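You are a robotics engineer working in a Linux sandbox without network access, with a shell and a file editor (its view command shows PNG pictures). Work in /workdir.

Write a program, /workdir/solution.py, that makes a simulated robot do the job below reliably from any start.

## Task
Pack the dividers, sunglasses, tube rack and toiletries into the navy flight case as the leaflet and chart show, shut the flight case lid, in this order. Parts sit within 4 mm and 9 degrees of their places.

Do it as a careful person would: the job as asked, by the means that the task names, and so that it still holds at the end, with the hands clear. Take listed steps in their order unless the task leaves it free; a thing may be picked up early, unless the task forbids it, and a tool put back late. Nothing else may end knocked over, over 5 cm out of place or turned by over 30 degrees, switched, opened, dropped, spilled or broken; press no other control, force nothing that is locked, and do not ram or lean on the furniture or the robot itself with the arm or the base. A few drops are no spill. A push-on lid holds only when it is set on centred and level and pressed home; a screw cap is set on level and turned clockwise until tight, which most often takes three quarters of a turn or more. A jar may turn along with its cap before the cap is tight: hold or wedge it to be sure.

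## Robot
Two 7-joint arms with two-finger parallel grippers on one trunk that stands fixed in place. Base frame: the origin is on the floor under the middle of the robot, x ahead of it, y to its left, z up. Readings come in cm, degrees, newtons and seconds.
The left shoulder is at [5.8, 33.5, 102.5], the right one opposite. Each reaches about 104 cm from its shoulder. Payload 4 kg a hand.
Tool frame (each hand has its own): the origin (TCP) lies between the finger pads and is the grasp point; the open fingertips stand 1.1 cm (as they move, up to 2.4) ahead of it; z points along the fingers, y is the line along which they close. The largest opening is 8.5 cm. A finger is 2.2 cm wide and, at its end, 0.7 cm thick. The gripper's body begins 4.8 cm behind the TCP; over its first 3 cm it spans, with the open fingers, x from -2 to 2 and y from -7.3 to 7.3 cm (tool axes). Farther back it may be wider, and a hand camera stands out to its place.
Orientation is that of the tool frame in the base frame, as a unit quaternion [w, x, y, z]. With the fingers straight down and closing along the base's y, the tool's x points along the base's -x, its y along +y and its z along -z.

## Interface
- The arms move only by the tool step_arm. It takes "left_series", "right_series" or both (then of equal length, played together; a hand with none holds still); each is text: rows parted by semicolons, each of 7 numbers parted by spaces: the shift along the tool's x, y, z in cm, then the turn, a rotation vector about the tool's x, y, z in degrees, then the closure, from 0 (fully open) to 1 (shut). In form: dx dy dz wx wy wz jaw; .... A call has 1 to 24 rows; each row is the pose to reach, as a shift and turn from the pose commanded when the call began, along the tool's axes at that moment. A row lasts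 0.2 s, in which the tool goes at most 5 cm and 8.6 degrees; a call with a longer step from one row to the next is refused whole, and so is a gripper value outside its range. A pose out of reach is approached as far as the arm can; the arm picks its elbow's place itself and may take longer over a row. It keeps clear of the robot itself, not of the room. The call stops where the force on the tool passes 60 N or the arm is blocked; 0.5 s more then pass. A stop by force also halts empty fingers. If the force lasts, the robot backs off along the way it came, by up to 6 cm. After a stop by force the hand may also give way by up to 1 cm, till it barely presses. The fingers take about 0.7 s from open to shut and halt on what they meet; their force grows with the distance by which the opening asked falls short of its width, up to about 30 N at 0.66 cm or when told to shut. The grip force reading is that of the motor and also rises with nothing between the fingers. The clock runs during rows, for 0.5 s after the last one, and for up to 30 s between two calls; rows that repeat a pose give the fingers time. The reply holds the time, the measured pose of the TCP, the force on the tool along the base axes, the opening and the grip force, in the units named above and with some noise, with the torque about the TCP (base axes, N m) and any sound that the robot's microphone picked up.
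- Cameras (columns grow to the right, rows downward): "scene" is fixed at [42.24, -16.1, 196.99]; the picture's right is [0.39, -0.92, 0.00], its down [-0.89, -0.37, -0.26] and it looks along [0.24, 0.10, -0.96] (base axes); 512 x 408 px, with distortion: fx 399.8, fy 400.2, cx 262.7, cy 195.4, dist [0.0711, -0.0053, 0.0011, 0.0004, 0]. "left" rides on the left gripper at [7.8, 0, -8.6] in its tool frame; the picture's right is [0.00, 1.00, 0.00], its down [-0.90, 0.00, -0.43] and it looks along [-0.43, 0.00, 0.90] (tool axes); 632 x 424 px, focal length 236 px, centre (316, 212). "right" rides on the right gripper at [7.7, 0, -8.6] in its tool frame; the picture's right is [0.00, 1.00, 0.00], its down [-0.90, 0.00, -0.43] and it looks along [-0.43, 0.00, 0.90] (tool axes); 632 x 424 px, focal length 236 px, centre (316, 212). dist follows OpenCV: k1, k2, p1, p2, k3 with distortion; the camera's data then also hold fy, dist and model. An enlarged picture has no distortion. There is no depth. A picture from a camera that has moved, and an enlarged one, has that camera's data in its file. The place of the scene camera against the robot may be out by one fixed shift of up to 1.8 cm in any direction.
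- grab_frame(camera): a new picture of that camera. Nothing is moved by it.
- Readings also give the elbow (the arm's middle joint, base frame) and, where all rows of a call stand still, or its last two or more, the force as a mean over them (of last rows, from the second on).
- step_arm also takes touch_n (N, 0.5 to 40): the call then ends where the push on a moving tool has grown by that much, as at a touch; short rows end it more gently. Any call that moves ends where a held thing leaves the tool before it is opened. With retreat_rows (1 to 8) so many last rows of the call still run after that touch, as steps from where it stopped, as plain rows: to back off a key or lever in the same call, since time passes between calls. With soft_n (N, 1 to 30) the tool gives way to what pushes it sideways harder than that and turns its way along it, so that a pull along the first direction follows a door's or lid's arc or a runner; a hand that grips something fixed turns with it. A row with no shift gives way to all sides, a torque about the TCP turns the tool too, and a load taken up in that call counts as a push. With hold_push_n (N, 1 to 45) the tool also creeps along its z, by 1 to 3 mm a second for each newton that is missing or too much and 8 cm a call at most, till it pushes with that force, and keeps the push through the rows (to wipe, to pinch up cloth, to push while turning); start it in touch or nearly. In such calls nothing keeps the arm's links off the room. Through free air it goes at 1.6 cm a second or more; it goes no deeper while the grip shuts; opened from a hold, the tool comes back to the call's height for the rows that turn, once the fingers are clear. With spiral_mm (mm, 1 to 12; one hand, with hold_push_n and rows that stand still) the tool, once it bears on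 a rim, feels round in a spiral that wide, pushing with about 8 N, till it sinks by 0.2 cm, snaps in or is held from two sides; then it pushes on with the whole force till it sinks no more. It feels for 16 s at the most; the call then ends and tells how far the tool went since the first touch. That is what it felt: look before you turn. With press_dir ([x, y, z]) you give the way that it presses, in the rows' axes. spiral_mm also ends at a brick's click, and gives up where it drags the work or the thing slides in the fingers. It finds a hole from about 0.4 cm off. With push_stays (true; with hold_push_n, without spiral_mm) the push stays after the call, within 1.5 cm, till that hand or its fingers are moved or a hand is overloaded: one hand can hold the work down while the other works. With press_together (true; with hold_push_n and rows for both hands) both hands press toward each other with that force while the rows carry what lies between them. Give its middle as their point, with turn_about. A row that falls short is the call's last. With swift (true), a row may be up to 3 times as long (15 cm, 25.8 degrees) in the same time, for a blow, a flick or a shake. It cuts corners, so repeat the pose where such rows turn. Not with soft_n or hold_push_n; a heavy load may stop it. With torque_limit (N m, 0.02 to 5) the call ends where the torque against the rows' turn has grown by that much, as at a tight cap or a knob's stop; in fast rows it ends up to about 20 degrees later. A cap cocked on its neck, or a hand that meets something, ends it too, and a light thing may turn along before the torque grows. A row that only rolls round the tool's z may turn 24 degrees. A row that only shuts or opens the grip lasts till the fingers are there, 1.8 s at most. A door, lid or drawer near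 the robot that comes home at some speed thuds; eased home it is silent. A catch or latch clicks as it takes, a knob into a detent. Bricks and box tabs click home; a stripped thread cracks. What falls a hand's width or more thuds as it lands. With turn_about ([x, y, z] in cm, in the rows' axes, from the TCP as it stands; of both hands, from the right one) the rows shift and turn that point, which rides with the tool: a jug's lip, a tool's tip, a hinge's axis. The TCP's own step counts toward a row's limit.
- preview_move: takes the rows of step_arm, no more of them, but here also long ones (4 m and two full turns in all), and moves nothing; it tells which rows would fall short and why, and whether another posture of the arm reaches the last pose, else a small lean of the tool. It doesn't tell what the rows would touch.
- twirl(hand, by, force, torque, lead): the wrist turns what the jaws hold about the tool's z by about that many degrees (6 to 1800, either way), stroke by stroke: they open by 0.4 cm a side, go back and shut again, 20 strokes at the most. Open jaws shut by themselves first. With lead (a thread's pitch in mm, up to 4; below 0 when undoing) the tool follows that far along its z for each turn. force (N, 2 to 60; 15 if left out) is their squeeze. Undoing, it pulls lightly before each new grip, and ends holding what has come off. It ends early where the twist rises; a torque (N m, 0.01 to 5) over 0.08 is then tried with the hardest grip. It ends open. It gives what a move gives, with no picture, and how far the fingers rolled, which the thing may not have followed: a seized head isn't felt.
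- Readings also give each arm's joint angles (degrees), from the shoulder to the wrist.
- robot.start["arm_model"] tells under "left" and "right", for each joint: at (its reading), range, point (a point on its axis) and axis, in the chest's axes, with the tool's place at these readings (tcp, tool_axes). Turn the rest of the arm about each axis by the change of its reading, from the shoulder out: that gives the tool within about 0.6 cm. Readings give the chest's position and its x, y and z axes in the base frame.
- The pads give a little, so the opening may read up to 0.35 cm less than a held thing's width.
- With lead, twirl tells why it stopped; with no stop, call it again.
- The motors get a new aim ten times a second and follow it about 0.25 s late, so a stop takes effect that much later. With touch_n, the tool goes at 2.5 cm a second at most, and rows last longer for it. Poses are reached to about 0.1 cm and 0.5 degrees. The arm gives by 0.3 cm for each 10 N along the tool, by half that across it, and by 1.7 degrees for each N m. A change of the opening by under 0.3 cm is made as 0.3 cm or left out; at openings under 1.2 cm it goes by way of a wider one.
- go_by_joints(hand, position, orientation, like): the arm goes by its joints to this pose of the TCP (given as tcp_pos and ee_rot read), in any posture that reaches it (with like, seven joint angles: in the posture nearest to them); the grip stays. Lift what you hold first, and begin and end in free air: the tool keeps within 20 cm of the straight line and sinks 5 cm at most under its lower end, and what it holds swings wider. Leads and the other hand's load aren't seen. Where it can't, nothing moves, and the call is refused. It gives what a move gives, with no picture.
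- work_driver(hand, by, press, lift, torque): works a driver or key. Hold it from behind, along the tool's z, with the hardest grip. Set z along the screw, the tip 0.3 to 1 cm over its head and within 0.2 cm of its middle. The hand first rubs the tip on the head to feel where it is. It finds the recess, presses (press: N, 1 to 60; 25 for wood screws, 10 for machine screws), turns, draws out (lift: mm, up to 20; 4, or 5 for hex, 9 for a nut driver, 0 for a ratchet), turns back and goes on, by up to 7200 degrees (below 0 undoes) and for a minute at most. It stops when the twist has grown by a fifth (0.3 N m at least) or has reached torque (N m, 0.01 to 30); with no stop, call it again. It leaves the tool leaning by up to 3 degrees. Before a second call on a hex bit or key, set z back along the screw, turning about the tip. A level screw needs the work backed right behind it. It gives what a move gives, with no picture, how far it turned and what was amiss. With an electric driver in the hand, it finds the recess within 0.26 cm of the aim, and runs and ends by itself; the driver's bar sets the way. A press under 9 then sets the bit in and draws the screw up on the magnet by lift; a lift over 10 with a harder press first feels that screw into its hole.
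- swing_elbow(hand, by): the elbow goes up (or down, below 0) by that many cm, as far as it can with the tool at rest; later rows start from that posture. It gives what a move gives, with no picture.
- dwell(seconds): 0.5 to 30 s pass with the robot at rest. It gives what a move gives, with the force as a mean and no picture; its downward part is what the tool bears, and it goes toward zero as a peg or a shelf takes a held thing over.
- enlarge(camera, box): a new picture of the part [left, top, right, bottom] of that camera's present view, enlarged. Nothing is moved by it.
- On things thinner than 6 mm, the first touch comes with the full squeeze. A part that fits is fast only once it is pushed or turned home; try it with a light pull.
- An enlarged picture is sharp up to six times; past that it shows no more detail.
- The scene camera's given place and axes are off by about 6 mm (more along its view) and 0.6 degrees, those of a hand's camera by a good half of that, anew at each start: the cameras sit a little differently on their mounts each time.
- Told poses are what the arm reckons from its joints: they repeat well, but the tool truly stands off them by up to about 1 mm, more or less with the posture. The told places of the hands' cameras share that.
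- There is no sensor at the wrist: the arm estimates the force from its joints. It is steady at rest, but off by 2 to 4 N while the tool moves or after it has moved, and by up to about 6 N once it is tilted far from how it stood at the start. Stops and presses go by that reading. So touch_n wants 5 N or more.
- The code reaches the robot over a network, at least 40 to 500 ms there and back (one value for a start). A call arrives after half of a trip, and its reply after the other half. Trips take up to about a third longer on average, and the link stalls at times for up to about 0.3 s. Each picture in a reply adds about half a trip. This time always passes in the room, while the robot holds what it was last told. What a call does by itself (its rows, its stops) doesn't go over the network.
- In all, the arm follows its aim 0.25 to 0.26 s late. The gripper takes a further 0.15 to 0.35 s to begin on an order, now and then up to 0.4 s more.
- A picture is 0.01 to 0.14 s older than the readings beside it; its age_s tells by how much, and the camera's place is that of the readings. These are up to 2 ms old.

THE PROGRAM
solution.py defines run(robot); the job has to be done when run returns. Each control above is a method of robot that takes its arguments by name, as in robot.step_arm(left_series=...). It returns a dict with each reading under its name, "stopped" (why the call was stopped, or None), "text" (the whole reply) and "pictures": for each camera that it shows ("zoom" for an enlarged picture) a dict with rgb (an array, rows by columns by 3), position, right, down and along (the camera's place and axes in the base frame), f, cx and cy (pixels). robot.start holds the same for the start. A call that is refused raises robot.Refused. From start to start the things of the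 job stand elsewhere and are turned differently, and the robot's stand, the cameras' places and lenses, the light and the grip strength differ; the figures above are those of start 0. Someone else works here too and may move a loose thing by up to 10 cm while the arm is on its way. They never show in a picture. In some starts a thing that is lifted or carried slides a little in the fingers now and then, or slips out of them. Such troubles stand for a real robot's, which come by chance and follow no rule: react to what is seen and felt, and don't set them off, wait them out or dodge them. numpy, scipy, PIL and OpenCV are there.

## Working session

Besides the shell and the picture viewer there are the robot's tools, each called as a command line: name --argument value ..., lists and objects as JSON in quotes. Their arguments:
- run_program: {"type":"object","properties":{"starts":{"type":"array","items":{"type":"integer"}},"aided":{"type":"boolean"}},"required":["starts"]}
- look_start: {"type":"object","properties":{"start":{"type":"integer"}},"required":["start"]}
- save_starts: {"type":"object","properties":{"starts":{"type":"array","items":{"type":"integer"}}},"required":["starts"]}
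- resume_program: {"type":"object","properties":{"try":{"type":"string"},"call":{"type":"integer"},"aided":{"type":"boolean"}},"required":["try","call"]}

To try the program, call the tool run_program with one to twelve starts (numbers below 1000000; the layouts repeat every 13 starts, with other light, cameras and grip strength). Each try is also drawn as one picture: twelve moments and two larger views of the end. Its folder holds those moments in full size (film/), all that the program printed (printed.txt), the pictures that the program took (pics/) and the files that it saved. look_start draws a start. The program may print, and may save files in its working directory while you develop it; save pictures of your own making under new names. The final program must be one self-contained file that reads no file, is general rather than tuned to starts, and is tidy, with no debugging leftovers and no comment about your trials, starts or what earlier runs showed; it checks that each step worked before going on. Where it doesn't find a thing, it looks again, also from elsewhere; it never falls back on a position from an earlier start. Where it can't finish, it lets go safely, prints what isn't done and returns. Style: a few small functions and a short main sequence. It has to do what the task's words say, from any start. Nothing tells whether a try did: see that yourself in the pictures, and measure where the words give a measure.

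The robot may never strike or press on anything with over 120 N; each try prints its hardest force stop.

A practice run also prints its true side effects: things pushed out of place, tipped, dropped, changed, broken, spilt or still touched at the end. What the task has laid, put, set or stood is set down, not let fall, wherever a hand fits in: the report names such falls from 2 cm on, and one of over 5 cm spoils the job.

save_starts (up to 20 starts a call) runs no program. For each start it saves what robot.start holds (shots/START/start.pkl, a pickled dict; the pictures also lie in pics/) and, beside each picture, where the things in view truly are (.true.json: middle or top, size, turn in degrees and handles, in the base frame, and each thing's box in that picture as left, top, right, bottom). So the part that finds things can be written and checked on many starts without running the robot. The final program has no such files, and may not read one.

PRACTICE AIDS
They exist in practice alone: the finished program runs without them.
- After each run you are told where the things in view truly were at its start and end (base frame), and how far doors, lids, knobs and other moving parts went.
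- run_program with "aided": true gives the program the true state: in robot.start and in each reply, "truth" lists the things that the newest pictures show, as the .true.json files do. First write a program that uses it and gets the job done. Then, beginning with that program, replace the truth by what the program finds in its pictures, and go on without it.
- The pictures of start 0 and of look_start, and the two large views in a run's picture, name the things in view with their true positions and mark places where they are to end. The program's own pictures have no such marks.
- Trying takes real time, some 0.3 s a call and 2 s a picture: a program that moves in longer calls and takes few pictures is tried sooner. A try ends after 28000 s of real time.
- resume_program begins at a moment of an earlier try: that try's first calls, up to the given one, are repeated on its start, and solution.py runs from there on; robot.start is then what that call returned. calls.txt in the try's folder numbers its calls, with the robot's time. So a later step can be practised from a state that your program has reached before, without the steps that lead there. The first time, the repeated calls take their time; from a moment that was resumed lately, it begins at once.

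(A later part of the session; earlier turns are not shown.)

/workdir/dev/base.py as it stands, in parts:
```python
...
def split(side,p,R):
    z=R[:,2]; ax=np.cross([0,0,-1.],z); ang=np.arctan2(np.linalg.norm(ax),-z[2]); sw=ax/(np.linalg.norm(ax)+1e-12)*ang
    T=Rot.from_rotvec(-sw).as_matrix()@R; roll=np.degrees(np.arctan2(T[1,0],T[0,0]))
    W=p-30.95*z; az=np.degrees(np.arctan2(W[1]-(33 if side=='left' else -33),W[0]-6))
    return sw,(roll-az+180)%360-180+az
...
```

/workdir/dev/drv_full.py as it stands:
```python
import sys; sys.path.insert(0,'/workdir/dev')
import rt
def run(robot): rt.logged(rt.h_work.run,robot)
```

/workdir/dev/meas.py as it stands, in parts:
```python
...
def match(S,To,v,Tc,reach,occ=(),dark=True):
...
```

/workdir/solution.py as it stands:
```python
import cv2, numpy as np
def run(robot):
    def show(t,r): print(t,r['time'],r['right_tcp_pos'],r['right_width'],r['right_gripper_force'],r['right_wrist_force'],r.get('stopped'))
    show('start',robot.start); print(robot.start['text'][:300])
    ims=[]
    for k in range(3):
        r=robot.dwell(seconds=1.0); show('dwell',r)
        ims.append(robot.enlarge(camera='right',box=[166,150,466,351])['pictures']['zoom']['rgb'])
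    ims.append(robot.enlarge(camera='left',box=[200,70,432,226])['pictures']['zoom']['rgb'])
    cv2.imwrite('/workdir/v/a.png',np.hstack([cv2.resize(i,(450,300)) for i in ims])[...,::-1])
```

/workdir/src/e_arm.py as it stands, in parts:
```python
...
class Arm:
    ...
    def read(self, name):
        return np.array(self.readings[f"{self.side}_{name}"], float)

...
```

```bash
cd /workdir/runs; cp ../dev/drv_full.py ../solution.py; grep -n "holder\|^lid\|lid end\|^refine\|Looking" 021_start49/log.txt | cut -c1-120; L=$(grep -n "^mint tin" 021_start49/log.txt | head -1 | cut -d: -f1); sed -n "$L,+36p" 021_start49/log.txt | grep -v "   stop" | cut -c1-130; echo == 46; grep -B7 -A4 "where it was led" 021_start46/log.txt | cut -c1-130
```

```text
1:refine 0.66 [68.02 -0.07 73.84]
2:lid 0.49 99.39 #2@152
3:refine 0.66 [68.03 -0.07 73.84]
152:   holder 0.89 79.22 [ 0.09 -0.19 -0.02  0.03] 
170:lid to 54.0 right 38 1.42
172:  lid end [-0.11 -0.09  0.17  0.02 -0.4  -0.06] [-2.2 -2.2  6.7]
173:lid 0.47 54.57 #92@956
178:lid to 100.0 left 38 1.42
180:  lid end [-0.14 -0.06 -0.05 -0.21  0.21 -0.14] [-2.8  1.1  0.3]
181:lid 0.51 99.89 #95@1057
183:   holder 0.77 21.28 [ 0.12 -0.25  0.01  0.16] 
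185:   holder 0.72 14.8 [-0.23  0.41 -0.02 -0.25] 
194:   holder 0.75 22.01 [ 0.2  -0.42  0.01  0.2 ] 
199:   holder 0.26 3.51 [-0.36 -0.29 -0.    0.03] 
204:   holder 0.82 25.64 [ 0.34  0.34  0.   -0.57] 
219:   holder 0.39 12.26 [ 0.5   0.   -0.01  0.17] 
228:   holder 0.82 28.96 [-0.51  0.07  0.   -0.14] 
289:   holder 0.51 143.83 [-0.03 -0.22 -0.01  1.29] 
301:   holder 0.56 147.56 [-0.39  0.01  0.01 -0.04] 
321:Looking again: the mint tin cannot be set down in its place.
324:refine 0.56 [67.55 -0.41 73.85]
325:lid 0.55 99.38 #152@1693
355:refine 0.59 [67.51 -0.4  73.84]
356:lid 0.47 99.75 #160@1891
376:lid to 0 right 38 1.42
378:  lid end [-0.1  -0.1   0.33 -0.18 -0.03 -0.2 ] [-1.8  0.2  4.9]
379:lid 0.4 0.05 #161@1957
mint tin right at [ 75.36 -36.68  75.19] grip [-0.19  0.    3.25] 4.0 0.0 t7 h-46 r-46 cost 0.21 6.3
  confirm 0.52 [0.15 0.5 ] #131@1327
  gripped 4.0 of 4.0 33.3 [-2.1  1.   2.4]
  measure [0.35] hold [ 0.14 -0.06 -0.16  0.22  0.66  0.  ] #132@1337
  put t7 h46 r47 ease 0.0 gap -0.26 reach 66.79
  measure [0.35 0.55] hold [ 0.02 -0.   -0.02 -0.02  0.27 -0.03] #133@1346
  measure [0.36 0.44] hold [ 0.02  0.   -0.01 -0.11  0.17 -0.04] #134@1348
  down [0.03 0.04 0.6 ] [-2.2  0.7  7.5]
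  spiral [-0.17  0.02  0.62]
  CAUGHT [-0.17  0.02  0.42  0.03  0.02 -2.51]
  measure [0.35] hold [ 0.01 -0.   -0.03  0.04 -0.13  0.02] #135@1371
  put t7 h46 r47 ease 0.0 gap -0.28 reach 66.89
  measure [0.31 0.56] hold [-0.03 -0.    0.02  0.03 -0.14 -0.02] #136@1375
  measure [0.37 0.45] hold [ 0.01  0.    0.01 -0.11  0.28 -0.04] #137@1377
  down [ 0.02 -0.04  0.59] [-1.   0.3  3.6]
  spiral [0.1  0.06 0.59]
  CAUGHT [ 0.1   0.06  0.39 -0.64  0.57 -2.6 ]
  measure [0.36] hold [ 0.01 -0.   -0.04  0.12 -0.17  0.06] #138@1402
  put t7 h46 r48 ease 0.0 gap -0.28 reach 66.77
  measure [0.32 0.57] hold [-0.03 -0.    0.04  0.02 -0.02 -0.05] #139@1406
  measure [0.37 0.46] hold [ 0.02  0.   -0.01 -0.02  0.24 -0.01] #140@1409
  down [ 0.11 -0.02  0.61] [-4.1  2.6  2.5]
  spiral [-0.5  -0.34  0.64]
  CAUGHT [-0.5  -0.34  0.44  0.32  0.1  -2.11]
  measure [0.35] hold [ 0.02  0.   -0.03 -0.11  0.02 -0.06] #141@1441
  put t6 h47 r47 ease -0.0 gap -0.28 reach 66.87
   holder 0.51 143.83 [-0.03 -0.22 -0.01  1.29] 
  measure [0.26 0.51] hold [ 0.19 -0.02 -0.17 -0.09  0.86 -0.05] #142@1445
  measure [0.27 0.42] hold [-0.12  0.01 -0.01  0.09 -1.41 -0.01] #143@1448
== 46
  review mint tin 0.5 252.18 [0.12 2.34]
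missing []
lid to 0 right 38 1.42
  gripped 4.41 of 4.3 43.2 [-2.5  1.7  1.9]
  lid end [-0.14 -0.05  0.12 -0.07 -0.05 -0.14] [-4.5 -1.3  2.7]
lid 0.3 0.21 #125@1524
lid 0.3 0.22 #126@1524
Looking again: the lid is not where it was led.
refine 0.36 [68.01  4.94 74.31]
lid 0.37 -0.14 #128@1638
  review divider 0.0 0.0 [0. 0.]
  review divider 0.0 0.0 [0. 0.]
```

```bash
cd /workdir/dev; cat > t_puts.py <<'E'
import glob,re,sys
for f in sorted(glob.glob('/workdir/runs/0*_start*/log.txt')):
    if int(f.split('/')[-2][:3])<int(sys.argv[1]): continue
    name=grip=''; L=open(f).read().split('\n')
    for i,l in enumerate(L):
        m=re.match(r'(\S.*) (left|right) at .* grip (\[.*?\])',l)
        if m: name,grip=m[1],m[2][0]+m[3]
        if l.startswith('  put') and 'ease' in l and sys.argv[2] in name:
            J=[x for x in L[i+1:i+12]]; d=next((x for x in J if x.startswith(('  down','  CAUGHT','Look'))),''); e=next((x for x in J if x.startswith(('  is off','  CAUGHT','Look'))),'')
            print(re.sub(' +',' ',' '.join([f.split('/')[-2].replace('_start','_'),grip,l[6:].split(' reach')[0],d,e[:24]])))
E
python t_puts.py 19 mint
```

```text
019_28 l[0. 0. 3.26] t0 h-114 r-131 ease 0.0 gap -0.25 down [ 0.03 -0.04 0.33] [ 0. -1.3 4.1] is off by [0.06 0.57]
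019_30 r[-0.38 0. 3.71] t15 h46 r47 ease -0.0 gap -0.32 down [0.04 0.02 0.18] [-2.7 -3.7 3.7] is off by [0.09 1.21]
019_31 r[-0.19 0. 3.25] t7 h46 r48 ease 0.0 gap -0.31 down [0. 0. 0.38] [-0.4 -0.6 4.4] is off by [0.11 0.57]
020_32 r[-0.19 0. 3.25] t7 h48 r47 ease -0.0 gap -0.33 down [0.04 0.02 0.4 ] [0.7 0. 4.9] is off by [0.07 0.27]
020_33 l[0. 0. 3.26] t0 h-13 r47 ease -0.0 gap -0.29 down [0.03 0. 0.12] [2.1 0.9 3.6] is off by [0.08 0.5 ]
020_34 r[-0.19 0. 3.25] t8 h48 r48 ease -0.0 gap -0.25 down [0.05 0. 0.49] [0.8 0.5 1.5] is off by [0.08 0.42]
020_35 r[-0.19 0. 3.25] t7 h48 r47 ease 0.0 gap -0.28 down [ 0.03 -0.01 0.47] [ 0.1 -0.2 2.7] is off by [0.11 0.92]
020_37 l[0. 0. 3.26] t0 h-16 r47 ease 0.0 gap -0.28 down [0.01 0. 0.2 ] [-3.4 -1.6 4.7] is off by [0.08 1.36]
020_39 r[-0.19 0. 3.25] t9 h46 r48 ease 0.0 gap -0.34 down [0. 0.01 0.16] [-0.6 -1.9 4.1] is off by [0.08 0.34]
020_40 l[0. 0. 3.26] t1 h155 r131 ease -0.0 gap -0.23 down [-0.04 0.01 0.35] [0.1 1.5 0.3] is off by [0.02 0.64]
021_41 l[0. 0. 3.26] t2 h125 r131 ease -0.0 gap -0.27 Looking again: the mint tin slipped out of the fingers. Looking again: the mint 
021_43 r[-0.38 0. 3.71] t14 h47 r48 ease -0.0 gap -0.26 down [0.06 0.02 0.14] [0.5 0.1 3. ] is off by [0.12 1.3 ]
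021_46 l[0. 0. 3.26] t0 h27 r47 ease 0.0 gap -0.26 down [-0.01 0.01 0.16] [-2. 1.8 3. ] is off by [0.07 0.6 ]
021_49 r[-0.19 0. 3.25] t7 h46 r47 ease 0.0 gap -0.26 down [0.03 0.04 0.6 ] [-2.2 0.7 7.5] CAUGHT [-0.17 0.02 0
021_49 r[-0.19 0. 3.25] t7 h46 r47 ease 0.0 gap -0.28 down [ 0.02 -0.04 0.59] [-1. 0.3 3.6] CAUGHT [ 0.1 0.06 0
021_49 r[-0.19 0. 3.25] t7 h46 r48 ease 0.0 gap -0.28 down [ 0.11 -0.02 0.61] [-4.1 2.6 2.5] CAUGHT [-0.5 -0.34 0
021_49 r[-0.19 0. 3.25] t6 h47 r47 ease -0.0 gap -0.28 down [0.04 0.13 1.44] [-1.2 0.2 3.8] CAUGHT [-0.21 0.08 0
021_49 r[-0.19 0. 3.25] t6 h50 r49 ease -0.0 gap -0.26 down [ 0.05 -0.01 0.64] [-1.4 2.4 3.3] CAUGHT [ 0.13 0.13 0
021_49 r[-0.19 0. 3.25] t5 h48 r49 ease 0.0 gap -0.25 down [-0.11 0.05 0.59] [0.3 2.3 2.2] CAUGHT [-0.24 -0.05 0
021_49 r[0. 0. 3.26] t2 h63 r50 ease -0.0 gap -0.26 down [-0.05 -0.01 0.34] [-1.5 2.1 5.9] is off by [0.07 0.43]
021_51 r[0.19 0. 3.25] t6 h134 r-47 ease -0.0 gap -0.33 down [-0.01 0. 0.23] [-0.4 0.5 4.7] is off by [0.08 0.16]
021_55 r[-0.19 0. 3.25] t8 h45 r48 ease 0.0 gap -0.28 down [-0.03 0.1 0.53] [0.9 0. 1. ] is off by [0.08 0.66]
```

```bash
cd /workdir/runs; sed -n '174,240p' 021_start49/log.txt | grep -v "   stop" | cut -c1-120 | head -52; cd ../dev; export OMP_NUM_THREADS=1 OPENBLAS_NUM_THREADS=1; grep -n "^lid\|#" ../runs/021_start41/log.txt | tail -4 | cut -c1-100
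```

```text
lip balm right at [94.19 -8.61 77.11] grip [1.07 0.   6.27] 2.4 0.0 t45 h45 r-135 cost 1.35 4.7
  confirm 0.77 [0.3 0.7] #93@977
  gripped 2.4 of 2.4 34.0 [-0.3 -0.3  0.7]
  measure [0.51] hold [ 0.14 -0.12 -0.18  0.75  1.82 -0.54] #94@986
lid to 100.0 left 38 1.42
  gripped 4.4 of 4.3 33.5 [ 2.3 -2.4 -1.3]
  lid end [-0.14 -0.06 -0.05 -0.21  0.21 -0.14] [-2.8  1.1  0.3]
lid 0.51 99.89 #95@1057
  put t46 h-46 r131 ease -0.0 gap 0.59 reach 59.72
   holder 0.77 21.28 [ 0.12 -0.25  0.01  0.16] 
  measure [0.61 0.77] hold [-0.    0.02  0.08 -0.13  0.81  0.61] #96@1069
   holder 0.72 14.8 [-0.23  0.41 -0.02 -0.25] 
  measure [0.31 0.74] hold [-0.03  0.01  0.05 -0.03 -0.04 -0.11] #97@1071
  down [-0.01  0.01  1.67] [-3.4  0.   3.6]
  spiral [0.35 0.04 1.66]
  CAUGHT [ 0.35  0.04  1.46  0.11  0.03 -1.17]
  measure [0.61] hold [ 0.14  0.01 -0.24  0.01  1.79  0.28] #98@1099
  put t49 h-59 r120 ease -0.0 gap 0.66 reach 65.14
   holder 0.75 22.01 [ 0.2  -0.42  0.01  0.2 ] 
  measure [0.67 0.75] hold [-0.04 -0.04  0.08  0.26 -0.21 -0.76] #99@1103
  measure [0.34 0.71] hold [-0.02  0.03  0.02 -0.17 -0.35  0.41] #100@1105
  down [-0.   0.   0.2] [-3.4 -1.7  3.7]
   holder 0.26 3.51 [-0.36 -0.29 -0.    0.03] 
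  measure [0.17 0.3 ] hold [-0.01  0.02 -0.   -0.11 -0.06  0.03] #101@1114
  CAUGHT [0.38 0.33 0.   0.02 0.08 0.15]
  measure [0.55] hold [ 0.04 -0.01 -0.04  0.08  0.62  0.29] #102@1118
  put t49 h-46 r132 ease -0.0 gap 0.73 reach 59.22
   holder 0.82 25.64 [ 0.34  0.34  0.   -0.57] 
  measure [0.61 0.84] hold [ 0.02 -0.01 -0.03  0.13  0.37  0.13] #103@1122
  measure [0.4  0.73] hold [-0.03  0.01  0.04 -0.14 -0.35 -0.13] #104@1124
  down [ 0.03 -0.04  0.19] [-3.4 -3.   4.4]
  measure [0.16 0.6 ] hold [ 0.    0.01 -0.   -0.03 -0.03 -0.03] #105@1134
  confirm 0.48 [0.09 0.38] #106@1139
  is off by [0.05 0.49]
eye drops right at [ 58.9  -27.04  76.98] grip [0.   0.   6.95] 1.56 0.5 t0 h157 r-2 cost 0.0 5.1
  confirm 0.75 [0.08 0.07] #107@1149
  gripped 1.56 of 1.56 33.9 [-0.7 -1.2  2.1]
  measure [0.71] hold [-0.01 -0.03  0.11 -0.15  0.17 -0.34] #108@1159
  put t0 h-139 r83 ease -0.0 gap 0.72 reach 60.58
  measure [0.69 0.77] hold [ 0.05  0.02 -0.09 -0.46  0.3   0.29] #109@1168
  measure [0.62 0.62] hold [-0.02 -0.01  0.03  0.11 -0.16  0.08] #110@1171
  down [ 0.03 -0.    0.19] [-2.   0.2  6.3]
   holder 0.39 12.26 [ 0.5   0.   -0.01  0.17] 
  measure [0.55 0.39] hold [-0.02  0.01 -0.06 -0.23 -0.76  0.  ] #111@1175
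  confirm 0.66 [0.04 1.07] #112@1181
  is off by [0.44 1.32]
eye drops right at [ 61.32 -10.93  77.41] grip [0.   0.   6.95] 1.56 0.5 t1 h-34 r131 cost 0.07 3.9
  confirm 0.61 [0.09 0.91] #113@1188
  gripped 1.61 of 1.56 34.3 [-1.1 -1.1  1.1]
  measure [0.66] hold [ 0.05 -0.1   0.03  0.51  0.87 -0.17] #114@1198
  put t0 h-138 r11 ease 0.0 gap 1.14 reach 61.34
   holder 0.82 28.96 [-0.51  0.07  0.   -0.14] 
592:lid 0.54 99.31 #255@3707
614:lid 0.58 99.28 #257@3862
634:lid to 54.0 left 38 1.42
637:lid 0.45 54.75 #258@3932
```

```bash
cd /workdir/src; wc -l *.py; cat a_geometry.py b_colours.py
```

```text
  271 a_geometry.py
   10 b_colours.py
  206 b_shapes.py
  277 c_vision.py
  102 d_parts.py
  137 e_arm.py
  212 f_plan.py
  217 g_bench.py
  337 h_work.py
 1769 total
"""Packs the flight case as its leaflet and chart show, then shuts the lid.

Lengths are in cm and angles in degrees; a pose is a 4 x 4 matrix. Things are found by their
colours in the hand cameras' pictures and measured by fitting their shapes to the edges there.
"""
import itertools
from contextlib import suppress
from functools import cached_property, lru_cache

import cv2
import numpy as np
from scipy.linalg import block_diag
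from scipy.spatial import ConvexHull
from scipy.spatial.transform import Rotation


class Trouble(Exception):
    """A step did not go as it should."""


# ---------------------------------------------------------------- geometry

UP, NEVER = np.array([0.0, 0.0, 1.0]), float("inf")


def turn(axis, degrees):
    c, s = np.cos(np.radians(degrees)), np.sin(np.radians(degrees))
    return np.array({"x": [[1, 0, 0], [0, c, -s], [0, s, c]], "y": [[c, 0, s], [0, 1, 0], [-s, 0, c]],
                     "z": [[c, -s, 0], [s, c, 0], [0, 0, 1]]}[axis])


def pose(place=(0, 0, 0), axes=np.eye(3)):
    T = np.eye(4)
    T[:3, :3], T[:3, 3] = axes, place
    return T


def inv(T):
    return pose(-T[:3, 3] @ T[:3, :3], T[:3, :3].T)


def apply(T, points):
    return np.asarray(points) @ T[:3, :3].T + T[:3, 3]


def shifted(T, by):
    return pose(by) @ T


def raised(T, by):
    return shifted(T, by * UP)


def unit(v):
    return v / (np.linalg.norm(v, axis=-1, keepdims=True) + 1e-12)


def cross(a, b):
    return a[..., [1, 2, 0]] * b[..., [2, 0, 1]] - a[..., [2, 0, 1]] * b[..., [1, 2, 0]]


def rotvec(axes):
    return Rotation.from_matrix(axes).as_rotvec(degrees=True)


def nudged(T, step):
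    """T shifted by step[:3] and turned about its own origin by the rotation vector step[3:]."""
    return pose(T[:3, 3] + step[:3], Rotation.from_rotvec(step[3:], degrees=True).as_matrix() @ T[:3, :3])


def offset(T, to):
    """The step that nudges T to the other pose."""
    return np.r_[to[:3, 3] - T[:3, 3], rotvec(to[:3, :3] @ T[:3, :3].T)]


def apart(T, to):
    """Distance and angle between two poses."""
    return np.linalg.norm(offset(T, to).reshape(2, 3), axis=1)


def between(T, to, count):
    step = offset(T, to)
    return [nudged(T, step * k / count) for k in range(1, count + 1)]


def turned(T, point, axes):
    """T turned about a point of its own frame."""
    return T @ pose(point - axes @ point, axes)


def cheapest(candidates, examine, bound=NEVER, slack=0.1):
    """Of candidates (least cost, item) the cheapest within some slack, where examine(item) gives (further cost, result)."""
    best = None
    for cost, item in sorted((candidate for candidate in candidates if candidate[0] < bound), key=lambda candidate: candidate[0]):
        if cost >= bound - slack * (best is not None):
            break
        further, result = examine(item)
        if cost + further < bound:
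            bound, best = cost + further, result
    return (NEVER if best is None else bound), best


# A block is a box or a cylinder about its z, as five rows: three axes, centre, half sizes.
# A cylinder's second half size is 0. A body is an array of blocks.
NOTHING = np.zeros((0, 5, 3))


def block(x0, x1, y0, y1, z0, z1):
    low, high = np.array([x0, y0, z0]), np.array([x1, y1, z1])
    return np.vstack([np.eye(3), (low + high) / 2, abs(high - low) / 2])[None]


def drum(radius, z0, z1):
    return block(-radius, radius, 0, 0, z0, z1)


def along(section, start, end, beyond=0.0):
    """A block's section, drawn out from one point to another with its x kept as near to x as may be."""
    start, end = np.array(start, float), np.array(end, float)
    z = unit(end - start)
    y = unit(cross(z, np.array([1, 1e-6, 0])))
    half = [*section[0, 4, :2], np.linalg.norm(end - start) / 2 + beyond]
    return np.array([[cross(y, z), y, z, (start + end) / 2, half]])


def moved(T, body):
    out = body.copy()
    out[:, :4] = body[:, :4] @ T[:3, :3].T
    out[:, 3] += T[:3, 3]
    return out


def extent(body, lines):
    """How far each block reaches from its centre along each of its lines."""
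    c, half = abs(lines @ body[:, :3].transpose(0, 2, 1)), body[:, None, 4]
    across = np.where(half[..., 1] == 0, half[..., 0] * np.hypot(c[..., 0], c[..., 1]), (c * half)[..., :2].sum(-1))
    return across + c[..., 2] * half[..., 2]


def gaps(body, others, far=3.0):
    """The gap from each block of a body to the nearest of the others; below 0 they overlap."""
    out = np.full(len(body), far)
    half = np.where(others[:, 4] == 0, others[:, 4, :1], others[:, 4])
    local = np.einsum("jab,ijb->ija", others[:, :3], body[:, None, 3] - others[:, 3])
    rough = np.linalg.norm(np.maximum(abs(local) - half, 0), axis=2) - np.linalg.norm(body[:, 4], axis=1)[:, None]
    i, j = np.nonzero(rough < far)
    a, b = body[i], others[j]
    way = (b[:, 3] - a[:, 3])[:, None]
    crossed = cross(a[:, :3, None], b[:, None, :3]).reshape(-1, 9, 3)
    radial = [cross(c[:, 2:3], cross(way, c[:, 2:3])) for c in (a, b)]
    lines = unit(np.concatenate([a[:, :3], b[:, :3], unit(crossed + 1e-6), *radial], 1) + 1e-9)
    np.minimum.at(out, i, (abs((lines * way).sum(2)) - extent(a, lines) - extent(b, lines)).max(1))
    return out


def first_hit(eye, rays, body, grown=0.0):
    """In lengths of each ray, how far from the eye it meets a block of the body."""
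    half = (np.where(body[:, 4] == 0, body[:, 4, :1], body[:, 4]) + grown).T[:, :, None]
    start = np.einsum("jab,jb->aj", body[:, :3], eye - body[:, 3])[:, :, None]
    slope = 1 / (body[:, :3].transpose(1, 0, 2) @ rays.T + 1e-9)
    middle, spread = -start * slope, half * abs(slope)
    enter, leave = (middle - spread).max(0), (middle + spread).min(0)
    return np.where((enter < leave) & (enter > 0), enter, 1e3).min(0, initial=1e3)


# ---------------------------------------------------------------- the robot's shape and reach

SIDES, OTHER = {"left": 1, "right": -1}, {"left": "right", "right": "left"}
UPPER_ARM, FOREARM, HAND, JAWS = 42.08, 31.43, 30.95, 8.5
JOINT_SIGNS = {"left": np.array([-1, 1, 1, 1, 1, 1, 1]), "right": np.array([1, 1, -1, 1, -1, 1, -1])}
JOINT_LIMITS = np.array([160, 115, 160, 138, 135, 109, 155])
FLANGE = np.diag([-1.0, -1.0, 1.0])
CAMERA = pose([7.7, 0, -8.6], turn("y", -25.5) @ turn("z", 90))
FOCAL, FIELD = 236.0, np.array([632.0, 424.0])


def shoulder(side):
    return np.array([6.0, 33.0 * SIDES[side], 102.48])


def fingertip(width):
    """How far ahead of the TCP the fingers end at this opening."""
    return np.sqrt(5.75 ** 2 - (width / 2 - 0.55) ** 2) - 3.3


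@lru_cache(None)
def hand_body(width):
    """The hand in its tool frame; its first two blocks are the pads."""
    y, z = width / 2, fingertip(width)
    swing = np.radians(40.05 - 7.4) - np.arcsin((y - 0.55) / 5.75)
    crank = 3.06 + 3.18 * np.cos(swing), -8.35 + 3.18 * np.sin(swing)
    body = [block(-1.1, 1.1, s * y, s * (y + 0.73), z - 3.75, z) for s in (1, -1)]
    for s in (1, -1):
        body += [block(-0.75, 0.75, s * (y + 0.5), s * (y + 1.36), z - 4.5, z - 0.6),
                 along(block(-1.95, 1.95, -0.6, 0.6, 0, 1), (0, s * 1.32, -7.75), (0, s * (y + 0.77), z - 4.45), 0.6),
                 along(block(-1.4, 1.4, -0.6, 0.6, 0, 1), (0, s * crank[0], crank[1]), (0, s * (y + 2.57), z - 5.1), 0.6),
                 block(-1.4, 1.4, s * (y + 0.5), s * (y + 2.6), z - 6.0, z - 4.1)]
    body += [block(-1.6, 1.6, -2.4, 2.4, -7, -4.8), block(-1.6, 1.6, -4.3, 4.3, -10, -6.2), drum(3.8, -15, -9.8),
             drum(4.2, -HAND, -15), block(3, 7.8, -4.6, 4.6, -18.5, -14.6), block(-5.8, -3, -1.7, 1.7, -12.1, -8.3),
             moved(CAMERA, block(-1.3, 1.3, -1.3, 1.3, -2.7, -0.3))]
    return np.concatenate(body)


def tool_axes(tilt, heading, roll):
    """Fingers tilted from straight down toward a heading, with the camera's side toward the heading roll."""
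    return turn("z", heading) @ turn("y", -tilt) @ turn("z", roll - heading) @ np.diag([1.0, -1.0, -1.0])


def arm_chain(side, joints):
    """The tool's pose and the forearm's body at these joint angles."""
    q = joints * JOINT_SIGNS[side]
    upper = turn("z", q[0]) @ turn("y", q[1])
    fore = upper @ turn("z", q[2]) @ turn("y", q[3])
    tool = fore @ turn("z", q[4]) @ turn("y", q[5]) @ turn("z", q[6]) @ FLANGE
    elbow = shoulder(side) + UPPER_ARM * upper[:, 2]
    wrist = elbow + FOREARM * fore[:, 2]
    hinge = (fore @ turn("z", q[4]))[:, 1]
    links = [along(drum(5.0, 0, 1), elbow, wrist, 3.0), along(drum(4.0, 0, 1), wrist - 5.5 * hinge, wrist + 5.5 * hinge)]
    return pose(wrist + HAND * tool[:, 2], tool), np.concatenate(links)


def stretch(side, T):
    return np.linalg.norm(T[..., :3, 3] - HAND * T[..., :3, 2] - shoulder(side), axis=-1)


def posture(side, T):
    """Joint angles for a tool pose with the elbow up and a little outward, or None."""
    reach = T[:3, 3] - HAND * T[:3, 2] - shoulder(side)
    length = np.linalg.norm(reach)
    if not 28 < length < 73.1:
        return None
    line = reach / length
    foot = (UPPER_ARM ** 2 - FOREARM ** 2 + length ** 2) / (2 * length)
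    up = unit(UP - line * line[2])
    out = cross(up, line) * SIDES[side]
    for swing in np.radians([25, 40, 12, 55]):
        elbow = line * foot + np.sqrt(UPPER_ARM ** 2 - foot ** 2) * (np.cos(swing) * up + np.sin(swing) * out)
        q, frame = [], np.eye(3)
        for link in (elbow, reach - elbow, T[:3, 2]):
            x, y, z = unit(link) @ frame
            q += [np.degrees(np.arctan2(y, x)), np.degrees(np.arctan2(np.hypot(x, y), z))]
            frame = frame @ turn("z", q[-2]) @ turn("y", q[-1])
        roll = frame.T @ T[:3, :3] @ FLANGE
        q = np.r_[q, np.degrees(np.arctan2(roll[1, 0], roll[0, 0]))]
        if abs(q[4]) > 120:
            q = (q * [1, 1, 1, 1, 1, -1, 1] + [180, 180, 180, 180, 0, 180, 0]) % 360 - 180
        if (abs(q) < JOINT_LIMITS).all() and abs(q[5]) > 10:
            return q * JOINT_SIGNS[side]
    return None


def clearance(side, tool, width, obstacles, load=NOTHING):
    """The least gap between the obstacles and the hand with its forearm and load; -9 out of reach."""
    joints = posture(side, tool)
    if joints is None:
        return -9.0
    body = moved(tool, np.concatenate([hand_body(round(width, 1)), load]))
    return min(gaps(body, obstacles).min(), gaps(arm_chain(side, joints)[1], obstacles).min() - 0.7)


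def lifted(side, tool, by):
    """The tool raised, and drawn in toward the shoulder as far as its reach demands."""
    tool = raised(tool, by)
    inward = unit((shoulder(side) - tool[:3, 3]) * [1, 1, 0])
    while stretch(side, tool) > 72.8:
        tool = shifted(tool, 0.25 * inward)
    return tool


def backed(tool, by):
    return tool @ pose(-by * UP)
from a_geometry import *
import pickle,os
COLOURS=['wood','shade','tray','navy','lining','lens','black','tan','white','green','yellow','orange','purple','plum','leaf','moss','pink','blue','gold','red','teal','steel','mint','grey']
def colour_odds():
    if not os.path.exists('/workdir/dev/colours.pkl'): return None
    return pickle.load(open('/workdir/dev/colours.pkl','rb'))
def note(*a): print(*[np.round(x,2) if isinstance(x,(np.ndarray,float,np.floating)) else x for x in a],flush=True)
def ang(T): z=T[:3,2]; return 't%d h%d r%d'%(np.degrees(np.arccos(-z[2].clip(-1,1))),np.degrees(np.arctan2(z[1],z[0])),np.degrees(np.arctan2(T[1,0],T[0,0])))
HOOK={}
def DEBUG(*a): return HOOK['debug'](*a) if HOOK else ''
```

```bash
cd /workdir/src; cat b_shapes.py
```

```text
from a_geometry import *
from b_colours import *
# ---------------------------------------------------------------- shapes


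def brick(x0, x1, y0, y1, z0, z1, bevel=0.0):
    corners = np.array(list(itertools.product((x0, x1), (y0, y1), (z0, z1))), float)
    inward = np.sign(corners.mean(0) - corners) * bevel
    return np.vstack([corners + inward * mask for mask in 1 - np.eye(3)]) if bevel else corners


def circle(radius, z, x=0.0, y=0.0, depth=None, count=32):
    a = np.arange(count) * 2 * np.pi / count
    return np.c_[x + radius * np.cos(a), y + (depth or radius) * np.sin(a), np.full(count, z)]


def lathe(*rings):
    return np.vstack([circle(radius, z) for radius, z in rings])


def oblong(x0, x1, y0, y1, z):
    return np.array([(x0, y0, z), (x1, y0, z), (x1, y1, z), (x0, y1, z)], float)


class Shape:
    """How a thing looks: convex pieces (colour, corners) and outlines (colour, corners, normals) on its faces.

    The edges of both are sampled every step; an edge shows where it is a silhouette or a sharp fold.
    Lines printed on its sides are easily taken for its lettering, so they serve only for fine fitting.
    """

    def __init__(self, pieces, body, outlines=(), step=0.2):
        self.body, self.pieces = np.concatenate(body), pieces
        self.corners = np.vstack([corners for _, corners in pieces])
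        self.centre = (self.corners.min(0) + self.corners.max(0)) / 2
        self.radius = np.linalg.norm(self.corners - self.centre, axis=1).max()
        hulls = [ConvexHull(corners) for _, corners in pieces]
        planes = [np.unique(hull.equations.round(5), axis=0) for hull in hulls]
        self.planes, self.firsts = np.vstack(planes), np.cumsum([0] + [len(p) for p in planes[:-1]])
        edges = [(a, b, normal, normal, COLOURS.index(colour), -1) for colour, loop, normals in outlines
                 for a, b, normal in zip(loop, np.roll(loop, -1, 0), np.broadcast_to(normals, loop.shape))]
        for k, (hull, (colour, corners)) in enumerate(zip(hulls, pieces)):
            for face, corner in np.argwhere(hull.neighbors > np.arange(hull.nsimplex)[:, None]):
                normals = hull.equations[[face, hull.neighbors[face, corner]], :3]
                if colour and normals[0] @ normals[1] < 0.9999:
                    edges.append((*corners[np.delete(hull.simplices[face], corner)], *normals, COLOURS.index(colour), k))
        a, b, n1, n2, colour, piece = map(np.array, zip(*edges))
        length = np.linalg.norm(b - a, axis=1)
        count = np.maximum(length / step, 1).astype(int)
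        of = np.repeat(np.arange(len(a)), count)
        points = a[of] + (b - a)[of] * np.concatenate([(np.arange(n) + 0.5) / n for n in count])[:, None]
        alike = np.array([COLOURS.index(c) if c else -1 for c, _ in pieces]) == colour[of, None]
        sunk = self.depths(points) < np.where(alike & (piece[of, None] >= 0), 0.012, -0.03)
        keep = ~(sunk & (piece[of, None] != np.arange(len(pieces)))).any(1)
        of = of[keep]
        self.points, self.ways, self.n1, self.n2, self.colour = points[keep], unit(b - a)[of], n1[of], n2[of], colour[of]
        self.length, self.printed = (length / count)[of], (piece[of] < 0) & (self.n1[:, 2] == 0)
        self.sharp = (piece[of] < 0) | ((self.n1 * self.n2).sum(1) < 0.1)

    def depths(self, points):
        """How far each point is outside each piece."""
        return np.maximum.reduceat(points @ self.planes[:, :3].T + self.planes[:, 3], self.firsts, axis=1)

    @cached_property
    def probes(self):
        """Points inside the shape for each of its colours, and points just round it."""
        margin, count = np.clip(0.11 * self.radius, 0.55, 1.6), int(min(22 * self.radius, 150))
        points = np.random.default_rng(0).uniform(self.corners.min(0) - 2 * margin, self.corners.max(0) + 2 * margin, (24000, 3))
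        depths = np.vstack([self.depths(some) for some in np.split(points, 48)])
        colours = np.array([COLOURS.index(colour) for colour, _ in self.pieces])
        lens = colours == COLOURS.index("lens")
        last = (depths < 0.1 * lens)[:, ::-1].argmax(1)
        within = np.where(depths.min(1) < 0, colours[::-1][last], -1)
        return ({colour: points[within == colour][:count] for colour in set(colours[~lens])},
                points[abs(depths.min(1) - margin) < 0.3 * margin][:count])

    def seen_from(self, eye):
        """The edge samples that show from a point, and which of them are silhouettes."""
        way = eye - self.points
        front1, front2 = (self.n1 * way).sum(1) > 0, (self.n2 * way).sum(1) > 0
        i = np.flatnonzero((front1 != front2) | (self.sharp & front1))
        here = self.points[i] @ self.planes[:, :3].T + self.planes[:, 3] + 0.025
        there = self.planes[:, :3] @ eye + self.planes[:, 3] + 0.025
        t = here / (here - there + 1e-12)
        enter = np.maximum.reduceat(np.where(here > 0, np.where(there > 0, 2, t), 0), self.firsts, axis=1)
        leave = np.minimum.reduceat(np.where(there > 0, t, 1), self.firsts, axis=1)
        i = i[~(enter < leave).any(1)]
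        return i, (front1 != front2)[i]


def walls(z0, z1):
    """The four rounded walls of the case or its lid, and their blocks."""
    pieces, body = [], []
    for s in (1, -1):
        for limits, ends in (((-9.6, 9.6, s * 13.08, s * 13.48), [9.1, 99, 99]), ((s * 9.2, s * 9.6, -13.5, 13.5), [99, 13, 99])):
            corners = np.vstack([brick(*limits, z0 + rise, z1 - rise) + inset * np.sign(brick(*limits, 0, 0).mean(0) - brick(*limits, 0, 0))
                                 for rise, inset in ((0.2, 0), (0.09, 0.03), (0.02, 0.1), (0, 0.18))])
            pieces.append(("navy", np.clip(corners, -np.array(ends), ends)))
            body.append(block(*limits, z0, z1))
    return pieces, body


FLOOR, INSERT, RIM = 0.6, 1.5, 4.0
SLOTS = (6.15, 2.55, -1.05)
HINGE, LID_OPEN, LID_AJAR = pose([9.8, 0, RIM]), 100.0, 54.0


def case_shape():
    """Its x points to the hinge, its y to the left."""
    pieces, body = walls(0, RIM)
    inner = [(-9.2, 9.2, -3.09, -2.7, 0.4, 3.6), (-9.2, -3.0, -2.7, 13.1, 0.4, INSERT)]
    ribs = [(x + s * 0.27, x + s * 0.55, y, y + 0.48, 0.4, 3.4) for x in SLOTS for s in (1, -1) for y in (-2.7, 12.6)]
    pieces += [(None, brick(-9.4, 9.4, -13.3, 13.3, 0.1, FLOOR - 0.1))]
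    pieces += [("lining", brick(*b)) for b in inner] + [("navy", brick(*b)) for b in ribs]
    body += [block(*b) for b in inner + [(-9.6, 9.6, -13.5, 13.5, 0, FLOOR)]]
    body += [block(x - 0.55, x + 0.55, y, y + 0.48, 0.4, 3.4) for x in SLOTS for y in (-2.7, 12.6)]
    loops = [oblong(-8.85, 8.85, -12.72, 12.72, FLOOR), circle(2.09, INSERT, -6.1, 10.4), circle(1.68, INSERT, -6.1, 5.2),
             oblong(-8.18, -4.02, -1.79, 1.79, INSERT)]
    return Shape(pieces, body, [("lining", loop, UP) for loop in loops], 0.35)


def lid_shape():
    """Its origin is the middle of its rim, with the case's axes when shut."""
    pieces, body = walls(0, 6.95)
    pieces += [(None, brick(-9.4, 9.4, -13.3, 13.3, 6.6, 6.9)), ("tan", brick(-11.35, -9.6, -2.15, 2.15, 0.5, 1.0, 0.1))]
    body += [block(-9.6, 9.6, -13.5, 13.5, 6.4, 7.0), block(-11.35, -9.6, -2.15, 2.15, 0.5, 1.0)]
    return Shape(pieces, body, [("lining", oblong(-9.1, 9.1, -12.74, 12.74, 6.5), -UP)], 0.6)


def lid_pose(case, angle):
    return case @ HINGE @ pose(axes=turn("y", angle)) @ pose([-HINGE[0, 3], 0, 0])


def open_case_shape():
    """The case with its open lid, roughly."""
    halves = [(np.eye(4), (0, RIM), (FLOOR, RIM)), (lid_pose(np.eye(4), LID_OPEN), (0, 7), (0, 6.5))]
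    return Shape([piece for T, outer, inner in halves for piece in (("navy", apply(T, brick(-9.6, 9.6, -13.5, 13.5, *outer))),
                                                                    ("lining", apply(T, brick(-8.8, 8.8, -12.7, 12.7, *inner))))], [NOTHING], step=5)


def divider_shape():
    tenons = [(s * 7.25, s * 7.8, -0.2, 0.2, 0.2, 3.0) for s in (1, -1)]
    pieces = [("tan", brick(-7.3, 7.3, -0.55, 0.55, 0, 3.0, 0.16))] + [("tan", brick(*t)) for t in tenons]
    return Shape(pieces, [block(-7.3, 7.3, -0.55, 0.55, 0, 3.0)] + [block(*t) for t in tenons])


def sunglasses_shape(colour, roundness):
    """Folded and upright, with the lenses toward -y."""
    def oval(x, inset, *ys):
        a = (np.arange(28) + 0.5) * np.pi / 14
        c, s = (np.sign(v) * abs(v) ** roundness for v in (np.cos(a), np.sin(a)))
        return np.vstack([np.c_[x + (2.7 - inset) * c, np.full(28, y), 2.5 + (2.5 - inset) * s] for y in ys])

    pieces = [(colour, brick(-1, 1, -1.05, -0.48, 3.25, 3.9, 0.05))]
    body = [block(-6.1, 6.1, -1.05, -0.45, 1.1, 3.9), block(-6.87, 6.87, 0.09, 1.0, 3.3, 4.25)]
    temple = [(6.86, 4.28), (6.86, 3.35), (-1.9, 3.92), (-1.7, 3.29), (-3.75, 2.97), (-3.35, 2.32), (-5.36, 0.45), (-5.05, 0)]
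    for s, y in ((1, 0.59), (-1, 0.09)):
        pieces += [(colour, np.vstack([oval(s * 3.39, 0, -0.87, -0.63), oval(s * 3.39, 0.21, -1.05, -0.45)])),
                   (colour, brick(s * 5.7, s * 6.86, -1.05, y - 0.03, 3.33, 4.25, 0.05)),
                   ("lens", oval(s * 3.39, 0.6, -1.0, -0.5)[::2])]
        pieces += [(colour, np.array([(s * x, v, z) for x, z in temple[k:k + 4] for v in (y, y + 0.41)])) for k in (0, 2, 4)]
        bends = [(-s * x, y + 0.2, z) for x, z in ((1.8, 3.6), (3.55, 2.65), (5.2, 0.22))]
        body += [block(s * 1.25, s * 5.55, -1.05, -0.45, 0, 5.0), block(s * 5.7, s * 6.87, -1.05, 0.1, 3.3, 4.25)]
        body += [along(block(-0.3, 0.3, -0.2, 0.2, 0, 1), a, b) for a, b in zip(bends, bends[1:])]
    return Shape(pieces, body)


HOLES = [(x, y) for x in (6.6, 2.2, -2.2, -6.6) for y in (2.8, -2.8)]
RACK_TOP = 1.5


def rack_shape():
    plate, handle = (-9.1, 9.1, -4.9, 4.9, 0, RACK_TOP), (-2.0, 2.0, -0.36, 0.36, 1.3, 4.0)
    return Shape([("white", brick(*plate)), ("white", brick(*handle, 0.08))], [block(*plate), block(*handle)],
                 [("white", circle(1.28, RACK_TOP, x, y), UP) for x, y in HOLES], 0.3)


def tube_shape(colour, cap, height):
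    """On its cap, with the crimp along x."""
    third, crimp = (height - 2) / 3, circle(1.76, height, depth=0.07, count=8)
    rings = [circle(1.18, 2.0), circle(1.3, 2 + 0.6 * third, depth=1.1), circle(1.44, 2 + 1.25 * third, depth=0.89), crimp]
    return Shape([(cap, lathe((1.02, 0), (1.18, 0.18), (1.18, 2.0))), (colour, np.vstack(rings))],
                 [drum(1.2, 0, 2 + third), block(-1.55, 1.55, -0.95, 0.95, 2 + third, 2 + 2 * third),
                  block(-1.75, 1.75, -0.6, 0.6, 2 + 2 * third, height)], [(colour, crimp, UP)], 0.15)


def bottle_shape(colour, cap, stripe, neck, cap_radius, height):
    shoulder_rings = [(1.2, neck - 0.35), (0.8, neck)] if cap_radius < 1.2 else [(1.2, neck)]
    outlines = [(colour, circle(1.23, stripe + s * 0.07), circle(1, 0)) for s in (1, -1)]
    outlines += [(cap, circle(cap_radius - 0.2, height), UP)] * (cap != "white")
    return Shape([(colour, lathe((1.1, 0), (1.2, 0.1), *shoulder_rings)),
                  (cap, lathe((cap_radius, neck), (cap_radius, height - 0.2), (cap_radius - 0.2, height)))],
                 [drum(1.2, 0, neck), drum(cap_radius, neck, height)], outlines, 0.15)


def pot_shape(colour, label, radius, height):
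    return Shape([(colour, lathe((radius - 0.1, 0), (radius, 0.1), (radius, height - 0.2), (radius - 0.2, height))),
                  (label, lathe((radius - 0.25, height - 0.6), (radius - 0.25, height - 0.04)))],
                 [drum(radius, 0, height)], [(label, circle(radius - 0.2, height), UP)] * (label != colour), 0.15)


def plug_shape():
    """With its round hole toward -x."""
    holes = [circle(0.29, 3.6, -0.8, count=12)] + [oblong(0, 0.8, y - 0.1, y + 0.1, 3.6) for y in (0.65, -0.65)]
    return Shape([("grey", brick(-2, 2, -1.7, 1.7, 0, 3.6, 0.16))], [block(-2, 2, -1.7, 1.7, 0, 3.6)],
                 [("grey", hole, UP) for hole in holes], 0.12)
```

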